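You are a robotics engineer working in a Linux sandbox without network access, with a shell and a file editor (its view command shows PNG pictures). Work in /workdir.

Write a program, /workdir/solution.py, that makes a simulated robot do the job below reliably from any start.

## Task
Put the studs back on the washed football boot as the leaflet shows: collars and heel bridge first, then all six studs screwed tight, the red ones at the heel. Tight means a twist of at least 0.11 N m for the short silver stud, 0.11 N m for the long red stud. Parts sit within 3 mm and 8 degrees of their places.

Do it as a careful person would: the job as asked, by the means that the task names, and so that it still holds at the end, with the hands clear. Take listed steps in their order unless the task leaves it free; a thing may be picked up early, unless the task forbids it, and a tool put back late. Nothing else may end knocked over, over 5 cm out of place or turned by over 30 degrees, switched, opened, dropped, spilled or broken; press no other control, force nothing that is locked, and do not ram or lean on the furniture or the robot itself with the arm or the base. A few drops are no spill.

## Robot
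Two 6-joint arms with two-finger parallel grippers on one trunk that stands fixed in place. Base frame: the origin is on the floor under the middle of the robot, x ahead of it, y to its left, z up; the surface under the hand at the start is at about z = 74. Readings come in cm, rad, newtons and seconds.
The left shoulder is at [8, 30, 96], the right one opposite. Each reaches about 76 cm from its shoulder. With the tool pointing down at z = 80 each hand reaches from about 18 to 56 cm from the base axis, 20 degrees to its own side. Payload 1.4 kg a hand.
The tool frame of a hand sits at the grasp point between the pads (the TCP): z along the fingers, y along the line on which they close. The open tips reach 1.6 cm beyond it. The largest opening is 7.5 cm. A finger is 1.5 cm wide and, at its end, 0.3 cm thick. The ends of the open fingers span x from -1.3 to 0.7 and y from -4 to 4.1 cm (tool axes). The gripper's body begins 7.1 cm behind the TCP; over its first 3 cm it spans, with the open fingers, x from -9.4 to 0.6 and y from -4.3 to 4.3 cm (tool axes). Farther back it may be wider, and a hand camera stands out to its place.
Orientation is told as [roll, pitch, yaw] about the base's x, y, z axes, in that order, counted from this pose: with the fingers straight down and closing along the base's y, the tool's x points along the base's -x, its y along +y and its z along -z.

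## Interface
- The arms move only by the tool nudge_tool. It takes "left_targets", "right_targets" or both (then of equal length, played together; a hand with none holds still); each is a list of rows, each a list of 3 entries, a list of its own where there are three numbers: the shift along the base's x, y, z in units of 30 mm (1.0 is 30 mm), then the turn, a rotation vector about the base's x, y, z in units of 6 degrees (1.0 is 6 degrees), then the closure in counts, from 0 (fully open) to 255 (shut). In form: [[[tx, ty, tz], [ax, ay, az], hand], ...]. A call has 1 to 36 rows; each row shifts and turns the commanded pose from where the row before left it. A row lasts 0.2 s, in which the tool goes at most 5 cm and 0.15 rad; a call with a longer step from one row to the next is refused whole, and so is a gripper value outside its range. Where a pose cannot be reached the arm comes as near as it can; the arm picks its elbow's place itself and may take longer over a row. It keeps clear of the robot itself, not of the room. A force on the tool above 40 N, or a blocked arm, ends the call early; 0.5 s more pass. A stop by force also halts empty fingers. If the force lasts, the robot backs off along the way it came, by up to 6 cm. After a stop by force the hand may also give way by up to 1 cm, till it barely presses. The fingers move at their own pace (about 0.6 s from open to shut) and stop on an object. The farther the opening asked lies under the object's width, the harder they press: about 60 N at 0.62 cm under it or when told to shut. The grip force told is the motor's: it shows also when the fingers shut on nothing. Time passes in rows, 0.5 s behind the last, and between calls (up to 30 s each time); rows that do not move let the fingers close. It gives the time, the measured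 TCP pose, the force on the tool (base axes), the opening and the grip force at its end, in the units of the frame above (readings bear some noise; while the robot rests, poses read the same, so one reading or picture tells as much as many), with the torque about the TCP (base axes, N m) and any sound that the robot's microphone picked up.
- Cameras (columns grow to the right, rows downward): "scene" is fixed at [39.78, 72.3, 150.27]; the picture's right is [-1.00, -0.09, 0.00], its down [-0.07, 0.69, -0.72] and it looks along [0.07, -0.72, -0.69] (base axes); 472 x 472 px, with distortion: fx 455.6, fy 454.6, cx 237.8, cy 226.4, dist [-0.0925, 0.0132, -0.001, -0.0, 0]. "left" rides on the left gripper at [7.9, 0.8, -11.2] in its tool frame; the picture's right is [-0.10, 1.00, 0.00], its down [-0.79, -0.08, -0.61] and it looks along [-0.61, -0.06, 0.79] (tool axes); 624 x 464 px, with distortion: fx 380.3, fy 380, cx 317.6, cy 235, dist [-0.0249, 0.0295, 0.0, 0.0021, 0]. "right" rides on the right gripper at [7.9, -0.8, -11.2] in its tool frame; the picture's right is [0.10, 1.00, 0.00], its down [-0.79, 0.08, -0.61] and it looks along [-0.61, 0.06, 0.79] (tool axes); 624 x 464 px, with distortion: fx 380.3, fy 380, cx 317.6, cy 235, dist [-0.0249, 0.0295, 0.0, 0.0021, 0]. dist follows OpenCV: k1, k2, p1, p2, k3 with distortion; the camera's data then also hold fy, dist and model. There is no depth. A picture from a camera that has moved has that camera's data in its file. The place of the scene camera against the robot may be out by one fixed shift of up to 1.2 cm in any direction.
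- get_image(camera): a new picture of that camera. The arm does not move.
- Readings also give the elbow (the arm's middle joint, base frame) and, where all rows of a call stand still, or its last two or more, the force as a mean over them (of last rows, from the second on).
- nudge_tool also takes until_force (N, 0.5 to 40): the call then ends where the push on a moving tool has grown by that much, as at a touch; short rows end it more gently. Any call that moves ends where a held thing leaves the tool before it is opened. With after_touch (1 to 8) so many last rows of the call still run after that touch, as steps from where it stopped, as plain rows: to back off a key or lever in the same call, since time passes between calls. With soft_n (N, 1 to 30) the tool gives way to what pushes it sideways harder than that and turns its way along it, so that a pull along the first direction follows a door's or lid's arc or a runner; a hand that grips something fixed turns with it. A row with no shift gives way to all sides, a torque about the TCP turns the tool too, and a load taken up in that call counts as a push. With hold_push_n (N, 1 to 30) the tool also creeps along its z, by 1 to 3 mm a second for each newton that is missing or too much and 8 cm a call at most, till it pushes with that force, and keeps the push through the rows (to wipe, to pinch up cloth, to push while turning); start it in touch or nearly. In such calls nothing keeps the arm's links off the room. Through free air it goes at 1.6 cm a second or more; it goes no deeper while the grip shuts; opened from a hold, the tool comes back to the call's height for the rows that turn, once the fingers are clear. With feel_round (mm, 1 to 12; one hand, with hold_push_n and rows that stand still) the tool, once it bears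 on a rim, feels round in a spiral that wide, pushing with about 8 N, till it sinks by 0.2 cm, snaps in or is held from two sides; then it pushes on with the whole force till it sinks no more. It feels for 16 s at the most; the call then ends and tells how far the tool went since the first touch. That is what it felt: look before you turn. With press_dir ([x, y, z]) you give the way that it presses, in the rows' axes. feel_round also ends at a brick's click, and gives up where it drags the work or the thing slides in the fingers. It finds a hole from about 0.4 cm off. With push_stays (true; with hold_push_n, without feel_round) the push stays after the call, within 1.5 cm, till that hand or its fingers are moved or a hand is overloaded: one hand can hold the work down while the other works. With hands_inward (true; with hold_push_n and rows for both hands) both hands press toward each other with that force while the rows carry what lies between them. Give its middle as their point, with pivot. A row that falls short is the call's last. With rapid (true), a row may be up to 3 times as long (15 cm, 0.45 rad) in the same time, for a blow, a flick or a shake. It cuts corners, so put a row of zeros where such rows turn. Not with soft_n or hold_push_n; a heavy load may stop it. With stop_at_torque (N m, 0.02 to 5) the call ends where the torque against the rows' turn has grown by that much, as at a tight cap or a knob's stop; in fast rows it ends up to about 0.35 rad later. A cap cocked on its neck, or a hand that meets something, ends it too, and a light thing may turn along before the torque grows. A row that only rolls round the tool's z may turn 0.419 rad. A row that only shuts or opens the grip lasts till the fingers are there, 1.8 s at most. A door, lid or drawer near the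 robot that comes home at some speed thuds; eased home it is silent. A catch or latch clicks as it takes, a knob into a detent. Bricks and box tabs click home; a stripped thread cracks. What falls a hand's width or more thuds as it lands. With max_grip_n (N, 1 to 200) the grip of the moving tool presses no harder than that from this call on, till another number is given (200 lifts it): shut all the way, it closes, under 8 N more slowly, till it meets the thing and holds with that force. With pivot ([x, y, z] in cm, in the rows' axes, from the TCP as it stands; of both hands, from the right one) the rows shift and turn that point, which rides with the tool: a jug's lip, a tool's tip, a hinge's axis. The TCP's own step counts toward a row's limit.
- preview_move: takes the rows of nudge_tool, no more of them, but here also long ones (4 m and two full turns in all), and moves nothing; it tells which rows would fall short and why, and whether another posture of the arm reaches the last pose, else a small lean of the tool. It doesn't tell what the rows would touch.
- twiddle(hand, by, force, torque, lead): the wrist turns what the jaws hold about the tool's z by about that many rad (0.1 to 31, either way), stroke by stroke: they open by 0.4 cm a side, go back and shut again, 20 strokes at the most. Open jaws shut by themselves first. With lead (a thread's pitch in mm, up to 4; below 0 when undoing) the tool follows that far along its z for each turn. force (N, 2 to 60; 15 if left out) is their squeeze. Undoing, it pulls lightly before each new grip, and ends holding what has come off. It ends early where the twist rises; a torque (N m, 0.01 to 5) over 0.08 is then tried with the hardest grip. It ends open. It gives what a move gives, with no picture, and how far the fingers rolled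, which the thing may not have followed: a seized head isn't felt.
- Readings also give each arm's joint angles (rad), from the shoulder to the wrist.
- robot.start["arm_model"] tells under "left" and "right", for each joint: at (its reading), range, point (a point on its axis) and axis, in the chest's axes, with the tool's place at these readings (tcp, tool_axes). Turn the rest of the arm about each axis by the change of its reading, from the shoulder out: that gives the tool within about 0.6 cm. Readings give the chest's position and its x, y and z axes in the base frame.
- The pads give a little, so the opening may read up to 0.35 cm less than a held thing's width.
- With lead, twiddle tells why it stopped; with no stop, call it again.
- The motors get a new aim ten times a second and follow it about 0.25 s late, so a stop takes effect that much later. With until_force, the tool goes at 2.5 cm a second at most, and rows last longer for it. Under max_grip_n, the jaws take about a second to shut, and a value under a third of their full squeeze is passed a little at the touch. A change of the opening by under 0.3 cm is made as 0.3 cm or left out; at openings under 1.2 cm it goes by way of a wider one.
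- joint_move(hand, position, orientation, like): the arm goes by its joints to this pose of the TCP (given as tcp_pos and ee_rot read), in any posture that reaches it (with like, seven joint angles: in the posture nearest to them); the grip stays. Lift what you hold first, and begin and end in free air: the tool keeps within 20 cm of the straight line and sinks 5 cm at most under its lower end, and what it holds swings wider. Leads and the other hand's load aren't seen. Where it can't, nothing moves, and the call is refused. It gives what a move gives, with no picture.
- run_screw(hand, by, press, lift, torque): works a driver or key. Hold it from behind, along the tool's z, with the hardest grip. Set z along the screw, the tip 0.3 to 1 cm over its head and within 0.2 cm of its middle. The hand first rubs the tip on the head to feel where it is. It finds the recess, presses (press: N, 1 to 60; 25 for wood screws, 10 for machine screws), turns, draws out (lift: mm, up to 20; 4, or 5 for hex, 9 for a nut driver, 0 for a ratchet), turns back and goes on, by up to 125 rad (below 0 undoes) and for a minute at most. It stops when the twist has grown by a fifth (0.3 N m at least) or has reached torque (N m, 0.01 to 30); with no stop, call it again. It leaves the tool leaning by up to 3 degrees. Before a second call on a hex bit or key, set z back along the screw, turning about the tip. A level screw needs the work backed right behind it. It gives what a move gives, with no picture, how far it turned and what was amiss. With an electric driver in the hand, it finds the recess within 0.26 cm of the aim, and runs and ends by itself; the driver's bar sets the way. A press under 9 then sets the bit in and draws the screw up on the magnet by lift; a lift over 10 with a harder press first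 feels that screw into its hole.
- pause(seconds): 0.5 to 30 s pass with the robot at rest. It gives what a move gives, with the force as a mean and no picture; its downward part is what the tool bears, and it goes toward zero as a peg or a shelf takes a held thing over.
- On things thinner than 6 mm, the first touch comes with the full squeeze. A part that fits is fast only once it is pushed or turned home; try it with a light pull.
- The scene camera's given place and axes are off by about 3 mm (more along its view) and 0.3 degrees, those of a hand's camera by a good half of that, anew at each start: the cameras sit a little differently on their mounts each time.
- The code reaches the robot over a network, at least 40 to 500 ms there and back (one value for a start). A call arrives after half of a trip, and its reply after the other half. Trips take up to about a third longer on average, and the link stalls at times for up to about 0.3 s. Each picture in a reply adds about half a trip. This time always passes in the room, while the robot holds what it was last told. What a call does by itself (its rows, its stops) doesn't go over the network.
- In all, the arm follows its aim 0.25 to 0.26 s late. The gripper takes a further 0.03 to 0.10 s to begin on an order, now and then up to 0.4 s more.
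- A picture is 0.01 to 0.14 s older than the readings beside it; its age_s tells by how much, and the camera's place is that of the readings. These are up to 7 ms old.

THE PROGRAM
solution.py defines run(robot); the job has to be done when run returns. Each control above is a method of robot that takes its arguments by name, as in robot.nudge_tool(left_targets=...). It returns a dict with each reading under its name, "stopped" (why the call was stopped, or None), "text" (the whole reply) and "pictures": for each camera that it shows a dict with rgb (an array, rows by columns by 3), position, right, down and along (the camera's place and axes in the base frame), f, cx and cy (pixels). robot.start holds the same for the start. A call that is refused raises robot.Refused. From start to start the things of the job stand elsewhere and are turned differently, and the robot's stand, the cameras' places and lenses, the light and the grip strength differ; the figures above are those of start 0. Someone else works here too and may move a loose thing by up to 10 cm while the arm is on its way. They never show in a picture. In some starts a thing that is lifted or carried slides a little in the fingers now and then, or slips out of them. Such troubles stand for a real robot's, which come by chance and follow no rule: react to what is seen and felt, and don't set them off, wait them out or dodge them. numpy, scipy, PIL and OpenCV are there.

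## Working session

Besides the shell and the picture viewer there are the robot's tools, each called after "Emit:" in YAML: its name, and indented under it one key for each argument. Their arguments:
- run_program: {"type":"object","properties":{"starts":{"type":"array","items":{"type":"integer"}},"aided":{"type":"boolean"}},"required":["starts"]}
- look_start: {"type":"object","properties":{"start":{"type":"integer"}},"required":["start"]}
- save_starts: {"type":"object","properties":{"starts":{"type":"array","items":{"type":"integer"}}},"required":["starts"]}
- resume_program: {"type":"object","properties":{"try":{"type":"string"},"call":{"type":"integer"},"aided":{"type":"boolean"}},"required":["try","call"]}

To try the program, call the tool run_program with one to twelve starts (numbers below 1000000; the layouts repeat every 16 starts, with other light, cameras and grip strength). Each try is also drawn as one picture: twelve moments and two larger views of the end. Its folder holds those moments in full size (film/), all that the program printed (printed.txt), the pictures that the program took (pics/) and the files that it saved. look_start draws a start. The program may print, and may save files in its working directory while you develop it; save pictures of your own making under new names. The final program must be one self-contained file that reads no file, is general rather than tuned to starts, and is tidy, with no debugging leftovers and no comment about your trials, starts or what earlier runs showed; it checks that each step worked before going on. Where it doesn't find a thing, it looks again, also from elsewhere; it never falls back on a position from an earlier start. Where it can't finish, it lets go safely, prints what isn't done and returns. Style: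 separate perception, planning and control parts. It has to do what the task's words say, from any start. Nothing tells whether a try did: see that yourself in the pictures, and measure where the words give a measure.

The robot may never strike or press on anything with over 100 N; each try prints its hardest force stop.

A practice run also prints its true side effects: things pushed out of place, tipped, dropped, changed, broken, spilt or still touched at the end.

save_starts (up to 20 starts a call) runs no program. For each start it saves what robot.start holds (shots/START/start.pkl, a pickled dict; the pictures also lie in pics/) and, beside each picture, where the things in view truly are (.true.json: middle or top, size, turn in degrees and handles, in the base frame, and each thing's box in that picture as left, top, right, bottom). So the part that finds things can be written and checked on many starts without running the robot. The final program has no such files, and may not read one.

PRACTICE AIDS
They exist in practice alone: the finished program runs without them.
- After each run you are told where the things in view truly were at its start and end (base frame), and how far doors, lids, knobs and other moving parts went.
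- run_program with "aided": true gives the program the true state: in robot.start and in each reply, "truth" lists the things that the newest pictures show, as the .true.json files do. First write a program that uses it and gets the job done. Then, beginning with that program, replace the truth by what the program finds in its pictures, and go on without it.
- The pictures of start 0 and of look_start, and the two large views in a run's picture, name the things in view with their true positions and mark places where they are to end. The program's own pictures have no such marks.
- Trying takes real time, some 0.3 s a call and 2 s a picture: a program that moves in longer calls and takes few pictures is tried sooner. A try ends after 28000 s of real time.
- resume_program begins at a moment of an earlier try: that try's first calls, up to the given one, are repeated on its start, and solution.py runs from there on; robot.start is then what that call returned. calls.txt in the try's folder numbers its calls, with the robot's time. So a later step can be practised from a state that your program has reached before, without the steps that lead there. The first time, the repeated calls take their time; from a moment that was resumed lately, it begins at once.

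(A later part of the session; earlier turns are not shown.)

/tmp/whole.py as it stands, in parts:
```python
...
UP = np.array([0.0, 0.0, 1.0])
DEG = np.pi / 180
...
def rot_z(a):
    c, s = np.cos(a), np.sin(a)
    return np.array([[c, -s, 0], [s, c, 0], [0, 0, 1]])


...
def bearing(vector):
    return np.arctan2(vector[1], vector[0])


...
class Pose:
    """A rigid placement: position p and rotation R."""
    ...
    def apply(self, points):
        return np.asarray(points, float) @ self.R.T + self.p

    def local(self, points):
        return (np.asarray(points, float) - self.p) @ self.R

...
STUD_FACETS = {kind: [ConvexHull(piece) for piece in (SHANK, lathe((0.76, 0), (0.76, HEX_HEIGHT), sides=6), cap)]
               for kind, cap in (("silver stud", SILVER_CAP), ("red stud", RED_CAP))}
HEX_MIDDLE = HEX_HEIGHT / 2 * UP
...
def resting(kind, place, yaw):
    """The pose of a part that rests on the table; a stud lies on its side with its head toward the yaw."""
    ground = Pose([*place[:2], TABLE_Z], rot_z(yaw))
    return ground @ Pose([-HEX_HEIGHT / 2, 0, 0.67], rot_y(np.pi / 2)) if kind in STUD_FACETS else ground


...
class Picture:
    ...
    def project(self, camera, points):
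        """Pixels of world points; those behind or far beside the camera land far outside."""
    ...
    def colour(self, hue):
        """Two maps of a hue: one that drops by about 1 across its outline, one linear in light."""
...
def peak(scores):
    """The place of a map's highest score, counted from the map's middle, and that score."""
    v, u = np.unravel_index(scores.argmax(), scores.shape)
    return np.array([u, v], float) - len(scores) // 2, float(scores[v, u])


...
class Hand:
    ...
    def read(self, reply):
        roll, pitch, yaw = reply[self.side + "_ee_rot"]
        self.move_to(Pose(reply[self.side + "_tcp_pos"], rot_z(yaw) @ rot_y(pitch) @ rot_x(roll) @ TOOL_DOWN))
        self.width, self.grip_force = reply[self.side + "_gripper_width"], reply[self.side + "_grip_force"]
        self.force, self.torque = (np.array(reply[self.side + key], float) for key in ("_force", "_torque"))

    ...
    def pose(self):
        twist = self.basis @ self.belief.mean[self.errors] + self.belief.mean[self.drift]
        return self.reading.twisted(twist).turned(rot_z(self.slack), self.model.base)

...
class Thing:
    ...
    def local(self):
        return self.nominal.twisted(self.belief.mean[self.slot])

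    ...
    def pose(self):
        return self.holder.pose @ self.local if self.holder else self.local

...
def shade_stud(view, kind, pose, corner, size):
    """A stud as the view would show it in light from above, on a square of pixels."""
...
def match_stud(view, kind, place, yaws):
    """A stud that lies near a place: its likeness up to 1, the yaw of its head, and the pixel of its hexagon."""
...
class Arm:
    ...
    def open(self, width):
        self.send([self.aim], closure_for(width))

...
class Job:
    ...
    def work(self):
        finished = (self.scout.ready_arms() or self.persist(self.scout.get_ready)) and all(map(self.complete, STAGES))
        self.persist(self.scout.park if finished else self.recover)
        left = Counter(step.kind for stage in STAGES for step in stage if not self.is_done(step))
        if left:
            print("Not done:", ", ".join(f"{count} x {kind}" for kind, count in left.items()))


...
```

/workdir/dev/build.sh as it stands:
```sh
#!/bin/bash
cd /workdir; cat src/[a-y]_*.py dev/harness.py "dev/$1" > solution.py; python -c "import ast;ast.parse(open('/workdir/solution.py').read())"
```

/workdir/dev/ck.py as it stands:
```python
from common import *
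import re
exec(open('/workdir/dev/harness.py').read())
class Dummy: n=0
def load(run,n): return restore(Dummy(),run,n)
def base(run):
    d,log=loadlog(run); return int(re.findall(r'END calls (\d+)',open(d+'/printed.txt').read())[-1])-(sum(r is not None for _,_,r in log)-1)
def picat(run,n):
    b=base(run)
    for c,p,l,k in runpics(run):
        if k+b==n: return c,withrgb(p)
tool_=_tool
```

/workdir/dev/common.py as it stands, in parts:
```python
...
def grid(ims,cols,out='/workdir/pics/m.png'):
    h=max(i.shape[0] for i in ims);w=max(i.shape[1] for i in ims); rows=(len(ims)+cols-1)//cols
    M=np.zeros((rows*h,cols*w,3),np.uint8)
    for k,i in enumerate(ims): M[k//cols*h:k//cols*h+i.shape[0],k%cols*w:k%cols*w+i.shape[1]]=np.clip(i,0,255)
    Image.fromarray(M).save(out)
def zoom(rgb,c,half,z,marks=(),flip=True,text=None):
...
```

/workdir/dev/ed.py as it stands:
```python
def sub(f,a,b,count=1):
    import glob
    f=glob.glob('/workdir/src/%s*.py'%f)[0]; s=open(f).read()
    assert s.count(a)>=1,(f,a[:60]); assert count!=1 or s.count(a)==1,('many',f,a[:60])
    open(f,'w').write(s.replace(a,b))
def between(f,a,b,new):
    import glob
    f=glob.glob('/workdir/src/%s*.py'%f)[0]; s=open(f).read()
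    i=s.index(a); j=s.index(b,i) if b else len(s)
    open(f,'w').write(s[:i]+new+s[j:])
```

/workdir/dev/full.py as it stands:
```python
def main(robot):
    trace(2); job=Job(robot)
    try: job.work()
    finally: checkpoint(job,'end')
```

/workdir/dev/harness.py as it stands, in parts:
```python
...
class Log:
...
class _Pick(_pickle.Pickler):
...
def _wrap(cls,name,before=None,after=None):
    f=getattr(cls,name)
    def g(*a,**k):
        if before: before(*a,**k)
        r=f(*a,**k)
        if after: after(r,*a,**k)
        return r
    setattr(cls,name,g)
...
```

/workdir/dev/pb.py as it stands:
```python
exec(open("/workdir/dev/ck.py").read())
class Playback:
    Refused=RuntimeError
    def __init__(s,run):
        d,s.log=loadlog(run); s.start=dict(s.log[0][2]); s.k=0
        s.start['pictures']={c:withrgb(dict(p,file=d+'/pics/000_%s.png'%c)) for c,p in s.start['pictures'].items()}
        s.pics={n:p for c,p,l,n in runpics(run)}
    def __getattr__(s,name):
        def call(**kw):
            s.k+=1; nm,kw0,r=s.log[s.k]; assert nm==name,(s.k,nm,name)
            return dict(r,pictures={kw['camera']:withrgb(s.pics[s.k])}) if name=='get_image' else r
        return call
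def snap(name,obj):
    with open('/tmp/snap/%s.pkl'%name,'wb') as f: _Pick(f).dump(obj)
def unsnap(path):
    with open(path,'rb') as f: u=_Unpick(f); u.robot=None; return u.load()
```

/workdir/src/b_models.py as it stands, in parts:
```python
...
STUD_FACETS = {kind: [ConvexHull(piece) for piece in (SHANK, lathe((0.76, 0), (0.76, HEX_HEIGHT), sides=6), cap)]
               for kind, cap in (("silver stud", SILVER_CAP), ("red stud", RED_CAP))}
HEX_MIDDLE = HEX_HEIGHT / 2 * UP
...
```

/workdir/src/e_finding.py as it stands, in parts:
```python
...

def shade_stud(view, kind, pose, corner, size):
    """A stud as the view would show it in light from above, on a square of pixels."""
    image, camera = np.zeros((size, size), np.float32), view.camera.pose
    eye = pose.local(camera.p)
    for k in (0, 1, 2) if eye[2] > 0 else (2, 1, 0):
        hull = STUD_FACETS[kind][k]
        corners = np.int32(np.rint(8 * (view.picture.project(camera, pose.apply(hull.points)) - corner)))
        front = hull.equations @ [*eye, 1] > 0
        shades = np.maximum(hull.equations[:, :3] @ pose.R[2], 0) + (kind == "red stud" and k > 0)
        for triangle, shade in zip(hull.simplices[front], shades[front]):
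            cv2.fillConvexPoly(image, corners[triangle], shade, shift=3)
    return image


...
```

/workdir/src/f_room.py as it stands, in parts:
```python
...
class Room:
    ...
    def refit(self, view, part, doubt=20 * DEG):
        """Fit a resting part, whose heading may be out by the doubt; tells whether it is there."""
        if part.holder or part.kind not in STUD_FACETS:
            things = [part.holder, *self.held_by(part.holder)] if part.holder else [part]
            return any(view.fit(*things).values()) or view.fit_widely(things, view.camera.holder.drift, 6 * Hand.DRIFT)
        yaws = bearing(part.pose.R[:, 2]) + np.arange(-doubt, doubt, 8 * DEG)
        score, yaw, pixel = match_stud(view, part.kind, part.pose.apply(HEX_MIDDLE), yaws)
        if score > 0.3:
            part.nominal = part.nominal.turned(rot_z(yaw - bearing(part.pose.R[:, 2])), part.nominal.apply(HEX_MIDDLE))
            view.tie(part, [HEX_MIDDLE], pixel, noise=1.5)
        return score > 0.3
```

View /workdir/pics/m.png

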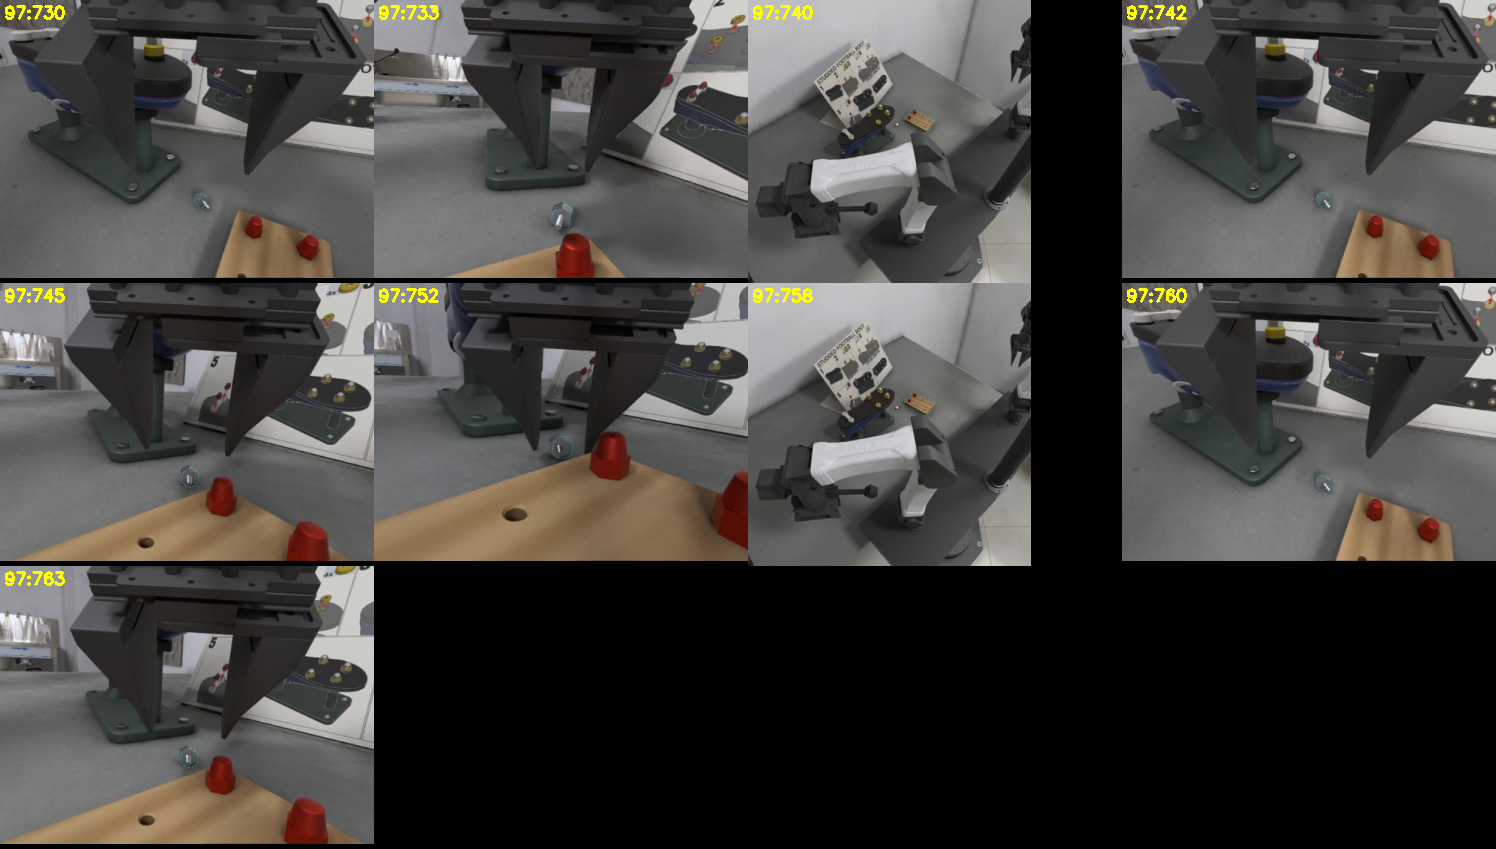

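```bash
cd /workdir/dev; cat > t48.py <<'EOF'
import os; os.environ['SRC']='/tmp/src_030'
exec(open("/workdir/dev/pb.py").read())
os.makedirs('/tmp/snap3',exist_ok=True)
for run in ('030_97','030_101'):
  R=Log(Playback(run)); job=Job(R)
  def before(room,v,part,*a):
    if part.holder is None and 'stud' in part.kind:
        v.picture.maps={}
        tr=[t for t in R.log[-1][2].get('truth') or [] if 'stud' in t['name'] and 'collar' not in t['name'] and t['centre'][2]<74.9]
        with open('/tmp/snap3/%s_%04d.pkl'%(run,R.n),'wb') as f: _Pick(f).dump((v,a,part,tr))
  if run=='030_97': _wrap(Room,'refit',before=before)
  try: job.work()
  except Exception as e: print(e)
EOF
python t48.py > /dev/null 2>&1; cat > t49.py <<'EOF'
exec(open("/workdir/dev/pb.py").read())
ims=[]
for f in sorted(glob.glob('/tmp/snap3/*.pkl')):
    v,a,part,tr=unsnap(f); doubt=a[0] if a else 20*DEG
    yaws = bearing(part.pose.R[:, 2]) + np.arange(-doubt, doubt, 8 * DEG); p=part.pose.apply(HEX_MIDDLE)
    s,y,px=match_stud(v,part.kind,p,yaws); c=v.picture.project(v.camera.pose,p)[0]
    nul=[match_stud(v,part.kind,p+d,yaws)[0] for d in ([3.5,-1,0],[-3.5,1,0])]
    print(f[-12:-4],'%.2f'%s,'h%.0f'%(y/DEG),tr and tr[0]['yaw']-90,(px[0]-c).round(1),np.round(nul,2))
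    ims.append(zoom(v.picture.rgb,c,40,2.5,[(px,(0,255,255))],text=f[-12:-4]))
grid(ims,7)
EOF
python t49.py
```

```text
101_0630 0.65 h-12 -12.0 [-5.  1.] [0.21 0.32]
101_0632 0.71 h-8 -12.0 [-3. -2.] [0.18 0.2 ]
101_0635 0.63 h-8 -12.0 [ 1. -1.] [0.13 0.16]
_97_0717 0.53 h57 62.0 [-5.  2.] [0.2  0.18]
_97_0720 0.35 h53 62.0 [-11.  -5.] [0.17 0.22]
_97_0730 0.53 h70 62.0 [-2.  2.] [0.2 0.2]
_97_0733 0.32 h58 62.0 [-5.  1.] [0.11 0.18]
_97_0742 0.52 h58 62.0 [-5.  2.] [0.19 0.2 ]
_97_0745 0.31 h54 62.0 [-4.  0.] [0.29 0.21]
_97_0752 0.25 h46 62.0 [  7. -28.] [0.24 0.25]
_97_0760 0.51 h58 62.0 [-5.  2.] [0.19 0.2 ]
_97_0763 0.29 h54 62.0 [-1.  1.] [0.3  0.21]
```

View /workdir/pics/m.png

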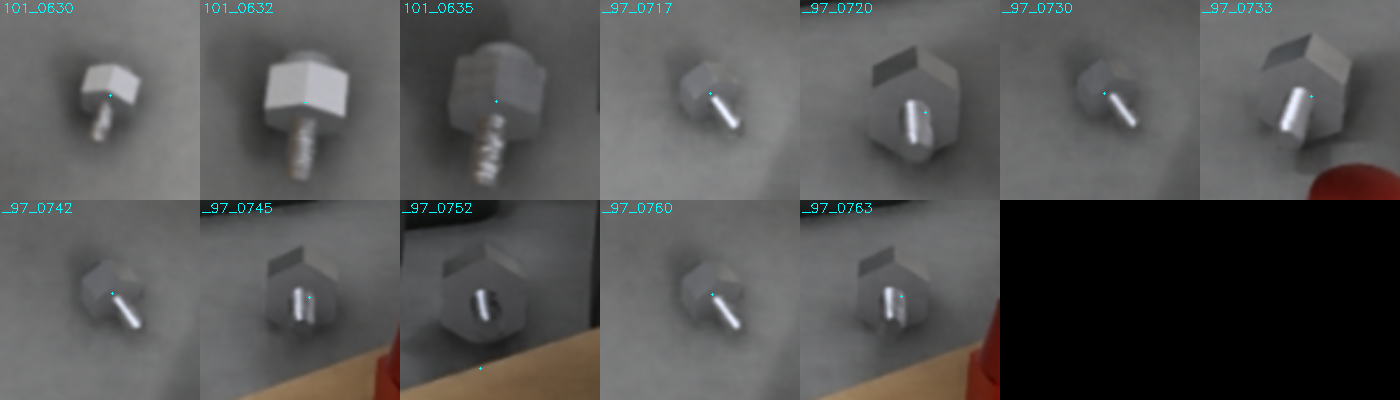

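```bash
cd /workdir/dev; cat > t50.py <<'EOF'
exec(open("/workdir/dev/pb.py").read())
def shade2(view, kind, pose, corner, size):
    image, camera = np.zeros((size, size), np.float32), view.camera.pose
    eye = pose.local(camera.p)
    for k in (0, 1, 2) if eye[2] > 0 else (2, 1, 0):
        hull = STUD_FACETS[kind][k]
        corners = np.int32(np.rint(8 * (view.picture.project(camera, pose.apply(hull.points)) - corner)))
        front = hull.equations @ [*eye, 1] > 0
        shades = 1+hull.equations[:, :3] @ (pose.R.T@(0.7*UP+0.5*camera.R[:,0]))*(0.8 if k==1 else 0.3)+(k==0)*1.5
        for triangle, shade in zip(hull.simplices[front], shades[front]):
            cv2.fillConvexPoly(image, corners[triangle], shade, shift=3)
    return image
def strokes(image,sigma,faint):
    g=cv2.GaussianBlur(image,(0,0),sigma); gy,gx=np.gradient(g); z=(gx+1j*gy)*sigma; z=z*z/(np.abs(z)**2+faint**2)
    return np.dstack([z.real,z.imag]).astype(np.float32)
def match2(view, kind, place, yaws, w=float(sys.argv[1]), faint=float(sys.argv[2])):
    picture, camera = view.picture, view.camera.pose
    scale = picture.focal[0] / np.linalg.norm(place - camera.p)
    pixel, half, reach = np.rint(picture.project(camera, place)), int(1.8 * scale), int(1.2 * scale)
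    sigma=max(0.04*scale,0.7)
    def detail(image):
        return cv2.GaussianBlur(image, (0, 0), max(0.04 * scale, 0.5)) - cv2.GaussianBlur(image, (0, 0), 0.14 * scale)
    light = np.log(picture.grey + 20) + (kind == "red stud") * picture.colour("red")[0]
    cut=lambda im: cv2.getRectSubPix(np.float32(im), (2 * (half + reach) + 1,) * 2, tuple(pixel[0]))
    free=cut(view.free([])); window=strokes(cut(light),sigma,faint)*free[...,None]; w1=cut(np.tanh(detail(light) / 0.1))*free
    trials = []
    for yaw, roll in itertools.product(yaws, np.arange(0, 60, 15) * DEG):
        P=resting(kind, place, yaw) @ Pose(R=rot_z(roll))
        m=cv2.matchTemplate(window, strokes(shade2(view, kind, P, pixel - half, 2 * half + 1),sigma,0.05), cv2.TM_CCORR_NORMED)
        m1=cv2.matchTemplate(w1, detail(shade_stud(view, kind, P, pixel - half, 2 * half + 1)), cv2.TM_CCOEFF_NORMED)
        shift, score = peak(w*m+(1-w)*m1)
        trials.append((score, yaw, picture.project(camera, place) + shift))
    return max(trials, key=lambda trial: trial[0])
ims=[]
for f in sorted(glob.glob('/tmp/snap3/*.pkl')):
    v,a,part,tr=unsnap(f); doubt=a[0] if a else 20*DEG
    yaws = bearing(part.pose.R[:, 2]) + np.arange(-doubt, doubt, 8 * DEG); p=part.pose.apply(HEX_MIDDLE)
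    s,y,px=match2(v,part.kind,p,yaws); c=v.picture.project(v.camera.pose,p)[0]
    nul=[match2(v,part.kind,p+d,yaws)[0] for d in ([3.5,-1,0],[-3.5,1,0])]
    print(f[-12:-4],'%.2f'%s,'h%.0f'%(y/DEG),tr and tr[0]['yaw']-90,(px[0]-c).round(1),np.round(nul,2))
    ims.append(zoom(v.picture.rgb,c,40,2.5,[(px,(0,255,255))],text=f[-12:-4]))
grid(ims,7)
EOF
python t50.py 1 0.015 > /tmp/a.txt & python t50.py 1 0.03 > /tmp/b.txt & wait; python t50.py 0.6 0.02 > /tmp/c.txt; paste /tmp/a.txt <(cut -c9- /tmp/b.txt) <(cut -c9- /tmp/c.txt)
```

```text
101_0630 0.38 h-12 -12.0 [-5.  1.] [0.14 0.18]	 0.47 h-12 -12.0 [-5.  2.] [0.14 0.18]	 0.51 h-12 -12.0 [-5.  1.] [0.11 0.14]
101_0632 0.41 h-8 -12.0 [-3. -1.] [0.12 0.18]	 0.51 h-8 -12.0 [-3. -1.] [0.13 0.18]	 0.55 h-8 -12.0 [-3. -1.] [0.09 0.15]
101_0635 0.38 h-8 -12.0 [1. 0.] [0.15 0.16]	 0.47 h-8 -12.0 [1. 0.] [0.15 0.16]	 0.50 h-8 -12.0 [ 1. -1.] [0.09 0.11]
_97_0717 0.32 h65 62.0 [-5.  2.] [0.19 0.13]	 0.37 h65 62.0 [-5.  2.] [0.2  0.12]	 0.39 h65 62.0 [-4.  2.] [0.16 0.12]
_97_0720 0.40 h61 62.0 [-7.  0.] [0.11 0.11]	 0.45 h61 62.0 [-7.  0.] [0.12 0.13]	 0.28 h61 62.0 [-8. -2.] [0.13 0.15]
_97_0730 0.33 h62 62.0 [-4.  4.] [0.18 0.13]	 0.37 h62 62.0 [-4.  4.] [0.18 0.13]	 0.41 h70 62.0 [-2.  2.] [0.15 0.13]
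_97_0733 0.31 h66 62.0 [-2.  4.] [0.11 0.11]	 0.36 h66 62.0 [-2.  4.] [0.12 0.11]	 0.26 h58 62.0 [-5.  3.] [0.07 0.13]
_97_0742 0.33 h58 62.0 [-6.  3.] [0.2  0.14]	 0.39 h58 62.0 [-6.  3.] [0.21 0.14]	 0.40 h58 62.0 [-5.  2.] [0.17 0.14]
_97_0745 0.27 h62 62.0 [-1.  4.] [0.22 0.11]	 0.29 h62 62.0 [-1.  4.] [0.22 0.12]	 0.20 h62 62.0 [-2.  2.] [0.19 0.14]
_97_0752 0.21 h54 62.0 [6. 2.] [0.21 0.12]	 0.23 h54 62.0 [6. 2.] [0.23 0.13]	 0.14 h46 62.0 [24. 10.] [0.17 0.17]
_97_0760 0.34 h58 62.0 [-5.  2.] [0.2  0.13]	 0.37 h58 62.0 [-6.  4.] [0.21 0.13]	 0.39 h58 62.0 [-5.  2.] [0.16 0.13]
_97_0763 0.25 h62 62.0 [3. 4.] [0.25 0.1 ]	 0.27 h62 62.0 [3. 4.] [0.26 0.12]	 0.19 h62 62.0 [2. 3.] [0.19 0.14]
```

```bash
cd /workdir/dev; cat > /tmp/e.py <<'EOF'
from ed import *
between('e','def shade_stud',None,'''def draw_stud(view, kind, pose, corner, size):
    """A stud with each facet in a shade of its own, as the view would show it on a square of pixels."""
    image, camera = np.zeros((size, size), np.float32), view.camera.pose
    eye, light = pose.local(camera.p), (0.7 * UP + 0.5 * camera.R[:, 0]) @ pose.R
    for k in (0, 1, 2) if eye[2] > 0 else (2, 1, 0):
        hull = STUD_FACETS[kind][k]
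        corners = np.int32(np.rint(8 * (view.picture.project(camera, pose.apply(hull.points)) - corner)))
        front = hull.equations @ [*eye, 1] > 0
        shades = (2.5, 1, 1)[k] + (0.3, 0.8, 0.3)[k] * hull.equations[:, :3] @ light
        for triangle, shade in zip(hull.simplices[front], shades[front]):
            cv2.fillConvexPoly(image, corners[triangle], shade, shift=3)
    return image


def edge_directions(image, sigma, faint):
    """Two channels that tell how the edges run, whichever of their sides is the lighter one."""
    down, right = np.gradient(cv2.GaussianBlur(image, (0, 0), sigma))
    slope = sigma * (right + 1j * down)
    doubled = slope**2 / (np.abs(slope)**2 + faint**2)
    return np.dstack([doubled.real, doubled.imag]).astype(np.float32)


def match_stud(view, kind, place, yaws):
    """A stud that lies near a place: its likeness up to 1, the yaw of its head, and the pixel of its hexagon."""
    picture, camera = view.picture, view.camera.pose
    scale = picture.focal[0] / np.linalg.norm(place - camera.p)
    pixel, half, reach = np.rint(picture.project(camera, place)), int(1.8 * scale), int(1.2 * scale)
    sigma = max(0.04 * scale, 0.7)
    light, free = (cv2.getRectSubPix(np.float32(image), (2 * (half + reach) + 1,) * 2, tuple(pixel[0])) for image in
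                   (np.log(picture.grey + 20) + (kind == "red stud") * picture.colour("red")[0], view.free([])))
    window = edge_directions(light, sigma, 0.03) * free[..., None]
    trials = []
    for yaw, roll in itertools.product(yaws, np.arange(0, 60, 15) * DEG):
        drawn = draw_stud(view, kind, resting(kind, place, yaw) @ Pose(R=rot_z(roll)), pixel - half, 2 * half + 1)
        shift, score = peak(cv2.matchTemplate(window, edge_directions(drawn, sigma, 0.05), cv2.TM_CCORR_NORMED))
        trials.append((score, yaw, picture.project(camera, place) + shift))
    return max(trials, key=lambda trial: trial[0])
''')
sub('f','''        if score > 0.3:
''','''        there = score > 0.2 + 0.03 * doubt          # the more headings are tried, the better a chance match gets
        if there:
''')
sub('f','        return score > 0.3','        return there')
EOF
PYTHONPATH=. python /tmp/e.py; python t49.py | cut -c1-60; cd ..; dev/build.sh full.py
```

```text
101_0630 0.47 h-12 -12.0 [-5.  2.] [0.14 0.18]
101_0632 0.51 h-8 -12.0 [-3. -1.] [0.13 0.18]
101_0635 0.47 h-8 -12.0 [1. 0.] [0.15 0.16]
_97_0717 0.37 h65 62.0 [-5.  2.] [0.2  0.12]
_97_0720 0.45 h61 62.0 [-7.  0.] [0.12 0.13]
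_97_0730 0.37 h62 62.0 [-4.  4.] [0.18 0.13]
_97_0733 0.36 h66 62.0 [-2.  4.] [0.12 0.11]
_97_0742 0.39 h58 62.0 [-6.  3.] [0.21 0.14]
_97_0745 0.29 h62 62.0 [-1.  4.] [0.22 0.12]
_97_0752 0.23 h54 62.0 [6. 2.] [0.23 0.13]
_97_0760 0.37 h58 62.0 [-6.  4.] [0.21 0.13]
_97_0763 0.27 h62 62.0 [3. 4.] [0.26 0.12]
```

Emit:
run_program:
  starts: [97,106,107,108,109,111,113,126]
  aided: true

```text
start 97: the program ran to its end; ended at 2039 s after 1136 calls; force stops 0; side effects: none; picture: runs/031_start97/film.png
truly, at the start (base frame, cm): yellow stud collar middle [34.6, 35.1, 74.5], turned 16.0 degrees; yellow stud collar middle [38.7, 49.1, 74.5], turned -49.0 degrees; yellow stud collar middle [53.6, 34.7, 74.5], turned -128.0 degrees; yellow stud collar middle [54.5, 27.7, 74.5], turned -51.0 degrees; white heel bridge middle [77.0, 37.6, 74.5], turned -70.0 degrees; short silver stud middle [50.0, -5.5, 74.7], turned 152.0 degrees; short silver stud middle [40.9, -18.1, 76.0], turned -62.0 degrees; short silver stud middle [44.4, -12.7, 76.0], turned -45.0 degrees; short silver stud middle [45.3, -17.2, 76.0], turned -28.0 degrees; long red stud middle [48.8, -11.9, 76.3], turned -11.0 degrees; long red stud middle [49.7, -16.4, 76.3], turned 6.0 degrees; stud block middle [44.8, -15.0, 75.0], turned -79.0 degrees
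truly, at the end (base frame, cm): yellow stud collar middle [46.7, 9.0, 89.8], turned -47.0 degrees; yellow stud collar middle [48.0, 3.0, 89.8], turned -137.0 degrees; yellow stud collar middle [52.4, 3.0, 89.8], turned -179.0 degrees; yellow stud collar middle [52.9, 9.0, 89.8], turned -13.0 degrees; white heel bridge middle [50.0, 21.8, 89.8], turned -90.0 degrees; short silver stud middle [46.6, 9.0, 90.3], turned 33.0 degrees; short silver stud middle [52.9, 9.0, 90.3], turned -46.0 degrees; short silver stud middle [52.4, 3.0, 90.3], turned -56.0 degrees; short silver stud middle [48.0, 3.0, 90.3], turned -89.0 degrees; long red stud middle [52.0, 21.8, 90.6], turned 4.0 degrees; long red stud middle [48.0, 21.8, 90.6], turned 15.0 degrees
Trouble: the bridge is not where it was.
Trouble: something is in the way of the right hand.
Trouble: something is in the way of the right hand.
END calls 1136 time 2039.0 cpu 78

start 106: the program ran to its end; ended at 2335 s after 1099 calls; force stops 0; side effects: none; picture: runs/031_start106/film.png
truly, at the start (base frame, cm): yellow stud collar middle [44.3, 9.0, 74.5], turned 70.0 degrees; yellow stud collar middle [54.3, 18.0, 74.5], turned 164.0 degrees; yellow stud collar middle [62.2, 15.8, 74.5], turned -111.0 degrees; yellow stud collar middle [57.8, 25.8, 74.5], turned -54.0 degrees; white heel bridge middle [64.9, 26.1, 74.5], turned 172.0 degrees; short silver stud middle [48.2, -18.5, 76.0], turned -113.0 degrees; short silver stud middle [46.4, -22.7, 76.0], turned -96.0 degrees; short silver stud middle [52.3, -20.3, 76.0], turned -79.0 degrees; short silver stud middle [50.5, -24.5, 76.0], turned -62.0 degrees; long red stud middle [56.4, -22.0, 76.3], turned -45.0 degrees; long red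 stud middle [54.6, -26.2, 76.3], turned -28.0 degrees; stud block middle [51.4, -22.4, 75.0], turned -113.0 degrees
truly, at the end (base frame, cm): yellow stud collar middle [57.4, -12.0, 89.8], turned 25.0 degrees; yellow stud collar middle [53.0, -12.0, 89.8], turned 119.0 degrees; yellow stud collar middle [51.6, -6.0, 89.8], turned -147.0 degrees; yellow stud collar middle [57.8, -6.0, 89.8], turned -81.0 degrees; white heel bridge middle [55.0, 6.7, 89.8], turned 90.0 degrees; short silver stud middle [53.0, -12.0, 90.3], turned -147.0 degrees; short silver stud middle [57.9, -6.0, 90.3], turned -135.0 degrees; short silver stud middle [51.7, -6.0, 90.3], turned -96.0 degrees; short silver stud middle [57.4, -12.0, 90.3], turned -65.0 degrees; long red stud middle [53.0, 6.8, 90.6], turned -82.0 degrees; long red stud middle [57.0, 6.8, 90.6], turned -84.0 degrees
END calls 1099 time 2334.6 cpu 56

start 107: the program ran to its end; ended at 2334 s after 1145 calls; force stops 0; side effects: none; picture: runs/031_start107/film.png
truly, at the start (base frame, cm): yellow stud collar middle [34.4, 21.8, 74.5], turned -31.0 degrees; yellow stud collar middle [53.1, 35.2, 74.5], turned -27.0 degrees; yellow stud collar middle [42.1, 18.1, 74.5], turned -71.0 degrees; yellow stud collar middle [56.0, 14.2, 74.5], turned -29.0 degrees; white heel bridge middle [68.3, 28.4, 74.5], turned -101.0 degrees; short silver stud middle [43.7, -22.5, 76.0], turned -89.0 degrees; short silver stud middle [43.8, -27.1, 76.0], turned -72.0 degrees; short silver stud middle [48.2, -22.4, 76.0], turned -55.0 degrees; short silver stud middle [48.3, -27.0, 76.0], turned -38.0 degrees; long red stud middle [52.7, -22.3, 76.3], turned -21.0 degrees; long red stud middle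 [52.8, -26.9, 76.3], turned -4.0 degrees; stud block middle [48.3, -24.7, 75.0], turned -89.0 degrees; leaflet middle [75.0, -5.9, 87.3], turned -96.0 degrees
truly, at the end (base frame, cm): yellow stud collar middle [52.4, -12.0, 89.8], turned -87.0 degrees; yellow stud collar middle [48.0, -12.0, 89.8], turned -80.0 degrees; yellow stud collar middle [52.9, -6.0, 89.8], turned -108.0 degrees; yellow stud collar middle [46.7, -6.0, 89.8], turned 25.0 degrees; white heel bridge middle [50.0, 6.7, 89.8], turned -90.0 degrees; short silver stud middle [52.4, -12.0, 90.3], turned -129.0 degrees; short silver stud middle [48.0, -12.0, 90.3], turned -100.0 degrees; short silver stud middle [46.6, -6.0, 90.3], turned -56.0 degrees; short silver stud middle [52.8, -6.0, 90.3], turned -62.0 degrees; long red stud middle [48.0, 6.8, 90.6], turned -61.0 degrees; long red stud middle [52.0, 6.8, 90.6], turned -42.0 degrees; stud block middle [47.5, -24.9, 75.0], turned -89.0 degrees
Trouble: the bridge is not where it was.
Trouble: something is in the way of the right hand.
END calls 1145 time 2333.8 cpu 50

start 108: the program ran to its end; ended at 2044 s after 1053 calls; force stops 0; side effects: none; picture: runs/031_start108/film.png
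truly, at the start (base frame, cm): yellow stud collar middle [36.8, 15.6, 74.5], turned -67.0 degrees; yellow stud collar middle [53.1, 26.3, 74.5], turned 59.0 degrees; yellow stud collar middle [39.7, 5.4, 74.5], turned 8.0 degrees; yellow stud collar middle [57.5, 24.2, 74.5], turned -6.0 degrees; white heel bridge middle [56.0, 16.7, 74.5], turned -1.0 degrees; short silver stud middle [43.2, -34.8, 76.0], turned -69.0 degrees; short silver stud middle [44.8, -39.1, 76.0], turned -52.0 degrees; short silver stud middle [47.4, -33.2, 76.0], turned -35.0 degrees; short silver stud middle [49.0, -37.4, 76.0], turned -18.0 degrees; long red stud middle [51.6, -31.5, 76.3], turned -1.0 degrees; long red stud middle [53.2, -35.8, 76.3], turned 16.0 degrees; stud block middle [48.2, -35.3, 75.0], turned -69.0 degrees
truly, at the end (base frame, cm): yellow stud collar middle [52.8, -11.0, 89.8], turned -117.0 degrees; yellow stud collar middle [48.1, -17.0, 89.8], turned 9.0 degrees; yellow stud collar middle [52.5, -17.0, 89.8], turned -31.0 degrees; yellow stud collar middle [46.7, -11.0, 89.8], turned -53.0 degrees; white heel bridge middle [50.0, 1.8, 89.8], turned 89.0 degrees; short silver stud middle [52.4, -17.0, 90.3], turned -64.0 degrees; short silver stud middle [46.6, -11.0, 90.3], turned -53.0 degrees; short silver stud middle [48.0, -17.0, 90.3], turned -5.0 degrees; short silver stud middle [52.8, -11.0, 90.3], turned -5.0 degrees; long red stud middle [52.0, 1.8, 90.6], turned 6.0 degrees; long red stud middle [48.0, 1.8, 90.6], turned 8.0 degrees; stud block middle [47.1, -35.1, 75.0], turned -70.0 degrees
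END calls 1053 time 2043.7 cpu 40

start 109: the program ran to its end; ended at 2252 s after 1100 calls; force stops 0; side effects: none; picture: runs/031_start109/film.png
truly, at the start (base frame, cm): yellow stud collar middle [45.4, 22.4, 74.5], turned -78.0 degrees; yellow stud collar middle [51.4, 23.0, 74.5], turned -81.0 degrees; yellow stud collar middle [59.1, 17.1, 74.5], turned 92.0 degrees; yellow stud collar middle [43.6, 28.3, 74.5], turned -114.0 degrees; white heel bridge middle [59.0, 33.9, 74.5], turned 153.0 degrees; short silver stud middle [41.2, -24.9, 76.0], turned -66.0 degrees; short silver stud middle [43.1, -29.1, 76.0], turned -49.0 degrees; short silver stud middle [45.3, -23.1, 76.0], turned -32.0 degrees; short silver stud middle [47.2, -27.3, 76.0], turned -15.0 degrees; long red stud middle [49.4, -21.2, 76.3], turned 2.0 degrees; long red stud middle [51.3, -25.4, 76.3], turned 19.0 degrees; stud block middle [46.2, -25.2, 75.0], turned -66.0 degrees; leaflet middle [79.8, -12.8, 87.3], turned -107.0 degrees
truly, at the end (base frame, cm): yellow stud collar middle [57.5, -12.0, 89.8], turned -88.0 degrees; yellow stud collar middle [53.0, -12.0, 89.8], turned -122.0 degrees; yellow stud collar middle [57.8, -6.0, 89.8], turned 72.0 degrees; yellow stud collar middle [51.6, -6.1, 89.8], turned 176.0 degrees; white heel bridge middle [55.0, 6.8, 89.8], turned 90.0 degrees; short silver stud middle [57.9, -6.0, 90.3], turned -89.0 degrees; short silver stud middle [53.0, -12.0, 90.3], turned -70.0 degrees; short silver stud middle [51.7, -6.0, 90.3], turned -88.0 degrees; short silver stud middle [57.4, -12.0, 90.3], turned -7.0 degrees; long red stud middle [57.0, 6.8, 90.6], turned 10.0 degrees; long red stud middle [53.0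, 6.8, 90.6], turned 8.0 degrees; stud block middle [45.7, -25.3, 75.0], turned -64.0 degrees
Trouble: the collar is not where it was.
END calls 1100 time 2252.1 cpu 43

start 111: the program ran to its end; ended at 2181 s after 1111 calls; force stops 0; side effects: none; picture: runs/031_start111/film.png
truly, at the start (base frame, cm): yellow stud collar middle [33.5, 26.0, 74.5], turned 90.0 degrees; yellow stud collar middle [42.1, 32.7, 74.5], turned -157.0 degrees; yellow stud collar middle [54.2, 26.4, 74.5], turned 79.0 degrees; yellow stud collar middle [48.2, 29.9, 74.5], turned -100.0 degrees; white heel bridge middle [57.3, 38.0, 74.5], turned 168.0 degrees; short silver stud middle [49.4, -20.0, 76.0], turned -85.0 degrees; short silver stud middle [49.8, -24.6, 76.0], turned -68.0 degrees; short silver stud middle [53.9, -19.6, 76.0], turned -51.0 degrees; short silver stud middle [54.3, -24.2, 76.0], turned -34.0 degrees; long red stud middle [58.4, -19.2, 76.3], turned -17.0 degrees; long red stud middle [58.8, -23.8, 76.3], turned 0.0 degrees; stud block middle [54.1, -21.9, 75.0], turned -85.0 degrees; leaflet middle [71.6, 11.6, 87.3], turned -91.0 degrees
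truly, at the end (base frame, cm): yellow stud collar middle [52.4, -2.0, 89.8], turned 38.0 degrees; yellow stud collar middle [48.1, -2.0, 89.8], turned 114.0 degrees; yellow stud collar middle [46.6, 4.0, 89.8], turned -26.0 degrees; yellow stud collar middle [52.8, 4.0, 89.8], turned -143.0 degrees; white heel bridge middle [50.0, 16.7, 89.8], turned 90.0 degrees; short silver stud middle [52.9, 4.0, 90.3], turned -98.0 degrees; short silver stud middle [48.0, -2.0, 90.3], turned -57.0 degrees; short silver stud middle [46.6, 4.0, 90.3], turned -100.0 degrees; short silver stud middle [52.4, -2.0, 90.3], turned -36.0 degrees; long red stud middle [52.0, 16.8, 90.6], turned -28.0 degrees; long red stud middle [48.0, 16.8, 90.6], turned 21.0 degrees; black drip cup middle [-6.7, -73.3, 75.0], turned 175.0 degrees
END calls 1111 time 2181.2 cpu 43

start 113: the program ran to its end; ended at 2139 s after 1146 calls; force stops 0; side effects: none; picture: runs/031_start113/film.png
truly, at the start (base frame, cm): yellow stud collar middle [34.6, 35.1, 74.5], turned 16.0 degrees; yellow stud collar middle [38.7, 49.1, 74.5], turned -49.0 degrees; yellow stud collar middle [53.6, 34.7, 74.5], turned -128.0 degrees; yellow stud collar middle [54.5, 27.7, 74.5], turned -51.0 degrees; white heel bridge middle [77.0, 37.6, 74.5], turned -70.0 degrees; short silver stud middle [50.0, -5.5, 74.7], turned 152.0 degrees; short silver stud middle [40.9, -18.1, 76.0], turned -62.0 degrees; short silver stud middle [44.4, -12.7, 76.0], turned -45.0 degrees; short silver stud middle [45.3, -17.2, 76.0], turned -28.0 degrees; long red stud middle [48.8, -11.9, 76.3], turned -11.0 degrees; long red stud middle [49.7, -16.4, 76.3], turned 6.0 degrees; stud block middle [44.8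, -15.0, 75.0], turned -79.0 degrees
truly, at the end (base frame, cm): yellow stud collar middle [48.0, 3.0, 89.8], turned -48.0 degrees; yellow stud collar middle [52.5, 2.9, 89.8], turned -136.0 degrees; yellow stud collar middle [52.8, 9.0, 89.8], turned -166.0 degrees; yellow stud collar middle [46.6, 8.9, 89.8], turned -6.0 degrees; white heel bridge middle [50.0, 21.7, 89.8], turned -90.0 degrees; short silver stud middle [46.7, 9.0, 90.3], turned 89.0 degrees; short silver stud middle [52.9, 9.0, 90.3], turned -44.0 degrees; short silver stud middle [52.4, 3.0, 90.3], turned -57.0 degrees; short silver stud middle [48.0, 3.0, 90.3], turned -77.0 degrees; long red stud middle [52.0, 21.8, 90.6], turned 21.0 degrees; long red stud middle [48.0, 21.8, 90.6], turned 24.0 degrees
Trouble: the silver stud is not where it was.
END calls 1146 time 2138.4 cpu 74

start 126: the program ran to its end; ended at 1887 s after 1103 calls; force stops 0; side effects: none; picture: runs/031_start126/film.png
truly, at the start (base frame, cm): yellow stud collar middle [41.6, 39.6, 74.5], turned 118.0 degrees; yellow stud collar middle [61.6, 27.4, 74.5], turned -64.0 degrees; yellow stud collar middle [43.0, 49.6, 74.5], turned -170.0 degrees; white heel bridge middle [67.7, 37.2, 74.5], turned -142.0 degrees; short silver stud middle [42.8, -2.7, 76.0], turned -128.0 degrees; short silver stud middle [48.3, -20.0, 74.7], turned -84.0 degrees; short silver stud middle [46.3, -5.4, 76.0], turned -94.0 degrees; short silver stud middle [43.5, -9.1, 76.0], turned -77.0 degrees; long red stud middle [49.8, -8.2, 76.3], turned -60.0 degrees; long red stud middle [47.0, -11.8, 76.3], turned -43.0 degrees; stud block middle [44.9, -7.2, 75.0], turned -128.0 degrees; leaflet middle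 [80.5, 10.3, 87.3], turned -93.0 degrees
truly, at the end (base frame, cm): yellow stud collar middle [52.8, 9.0, 89.8], turned 58.0 degrees; yellow stud collar middle [52.4, 3.0, 89.8], turned 145.0 degrees; yellow stud collar middle [46.6, 9.0, 89.8], turned -82.0 degrees; yellow stud collar middle [48.0, 3.0, 89.8], turned 112.0 degrees; white heel bridge middle [50.0, 21.7, 89.8], turned -90.0 degrees; short silver stud middle [48.0, 3.0, 90.3], turned 179.0 degrees; short silver stud middle [46.7, 9.0, 90.3], turned 38.0 degrees; short silver stud middle [52.9, 9.0, 90.3], turned -109.0 degrees; short silver stud middle [52.4, 3.0, 90.3], turned -81.0 degrees; long red stud middle [48.0, 21.8, 90.6], turned -85.0 degrees; long red stud middle [52.0, 21.8, 90.6], turned -43.0 degrees; black drip cup middle [-6.7, -68.3, 75.0], turned 175.0 degrees
Trouble: the fingers missed the silver stud.
END calls 1103 time 1886.8 cpu 52
```

```bash
cd /workdir; ls; wc -l src/*.py; cat src/j_job.py
```

```text
dev
pics
runs
shots
solution.py
src
start0
  195 src/a_geometry.py
  121 src/b_models.py
  152 src/c_vision.py
  282 src/d_belief.py
  208 src/e_finding.py
  159 src/f_room.py
  220 src/g_planning.py
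  179 src/h_arm.py
  333 src/i_skills.py
  100 src/j_job.py
 1949 total

# =============================================================================
# The job
# =============================================================================

Step = namedtuple("Step", "kind socket")
FAR_ROW_FIRST = SOCKETS[[4, 2, 5, 3]]
STAGES = [[Step("collar", socket) for socket in FAR_ROW_FIRST] + [Step("bridge", np.zeros(3))],
          [Step("silver stud", socket) for socket in FAR_ROW_FIRST] + [Step("red stud", socket) for socket in SOCKETS[:2]]]
ATTEMPTS = 4


class Job:
    def __init__(self, robot):
        self.rig = Rig(robot)
        self.room, self.scout = self.rig.room, Scout(self.rig)
        self.fitter = Fitter(self.scout)

    def is_done(self, step):
        part = self.room.boot and self.room.fitted(*step)
        return bool(part) and (part.tight or step.kind not in STUD_FACETS)

    def choose(self, parts, place):
        """The best next transfer of one of these parts toward a place on the boot, or None."""
        arms, goal = self.scout.ready_arms(), self.room.boot.pose @ place
        transfers = (Planner(self.room, part).transfer(arms, part, part.pose, goal, 0.15) for part in parts)
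        direct = max(filter(None, transfers), key=lambda it: it.score + 0.1 * (it.arm is self.scout.working), default=None)
        if direct and direct.score > 0.5:
            return direct
        detour = next(filter(None, (Planner(self.room, part).detour(arms, part, goal) for part in parts)), None)
        return detour if detour and (not direct or detour.score > direct.score + 0.25) else direct

    def fetch(self, kind, place):
        """Get a part into a hand, with a grip that can bring it to its place on the boot."""
        def best():
            return self.choose(self.room.loose(kind), place)

        near = self.room.boot.pose.apply(BOOT_MIDDLE)
        for _ in range(10):
            near = next((part.pose.p for part in self.room.loose(kind)), near)
            transfer = best() or self.scout.search(best, near)
            if not transfer:
                raise Mishap(f"no {kind} is to be seen within reach")
            near = transfer.part.pose.p
            transfer = self.scout.sight(transfer.part, transfer.arm) and self.choose([transfer.part], place)
            if transfer:
                _, arm, part, grip, goal = transfer
                self.fitter.take(arm, part, grip)
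                if not on_table(goal):
                    return arm, part
                self.fitter.set_down(arm, part, goal)
        raise Mishap(f"no {kind} could be taken")

    def do(self, step):
        kind, socket = step
        if kind not in STUD_FACETS:
            self.fitter.seat(*self.fetch(kind, Pose(socket)), Pose(socket))
            return
        if not self.room.fitted(kind, socket):
            self.fitter.start_stud(*self.fetch(kind, Pose(socket + STUD_START * UP)), socket)
        Wrench(self.scout, self.room.fitted(kind, socket), socket).tighten()

    def recover(self):
        self.room.dismissed.clear()
        if self.scout.working:
            self.fitter.free_hand(self.scout.working)
        self.scout.overview()

    def persist(self, action, *details):
        """Try an action till it works, recovering from each mishap; tells whether it did."""
        for attempt in range(ATTEMPTS):
            try:
                if attempt:
                    self.recover()
                action(*details)
                return True
            except Mishap as mishap:
                print(f"Trouble: {mishap}.")
        return False

    def complete(self, stage):
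        """Do a stage's steps and look the result over; tells whether all is in place."""
        for _ in range(2):
            if not all(self.is_done(step) or self.persist(self.do, step) for step in stage):
                return False
            self.persist(self.scout.inspect)
            if all(map(self.is_done, stage)):
                return True
        return False

    def work(self):
        finished = (self.scout.ready_arms() or self.persist(self.scout.get_ready)) and all(map(self.complete, STAGES))
        self.persist(self.scout.park if finished else self.recover)
        left = Counter(step.kind for stage in STAGES for step in stage if not self.is_done(step))
        if left:
            print("Not done:", ", ".join(f"{count} x {kind}" for kind, count in left.items()))


def run(robot):
    Job(robot).work()
```

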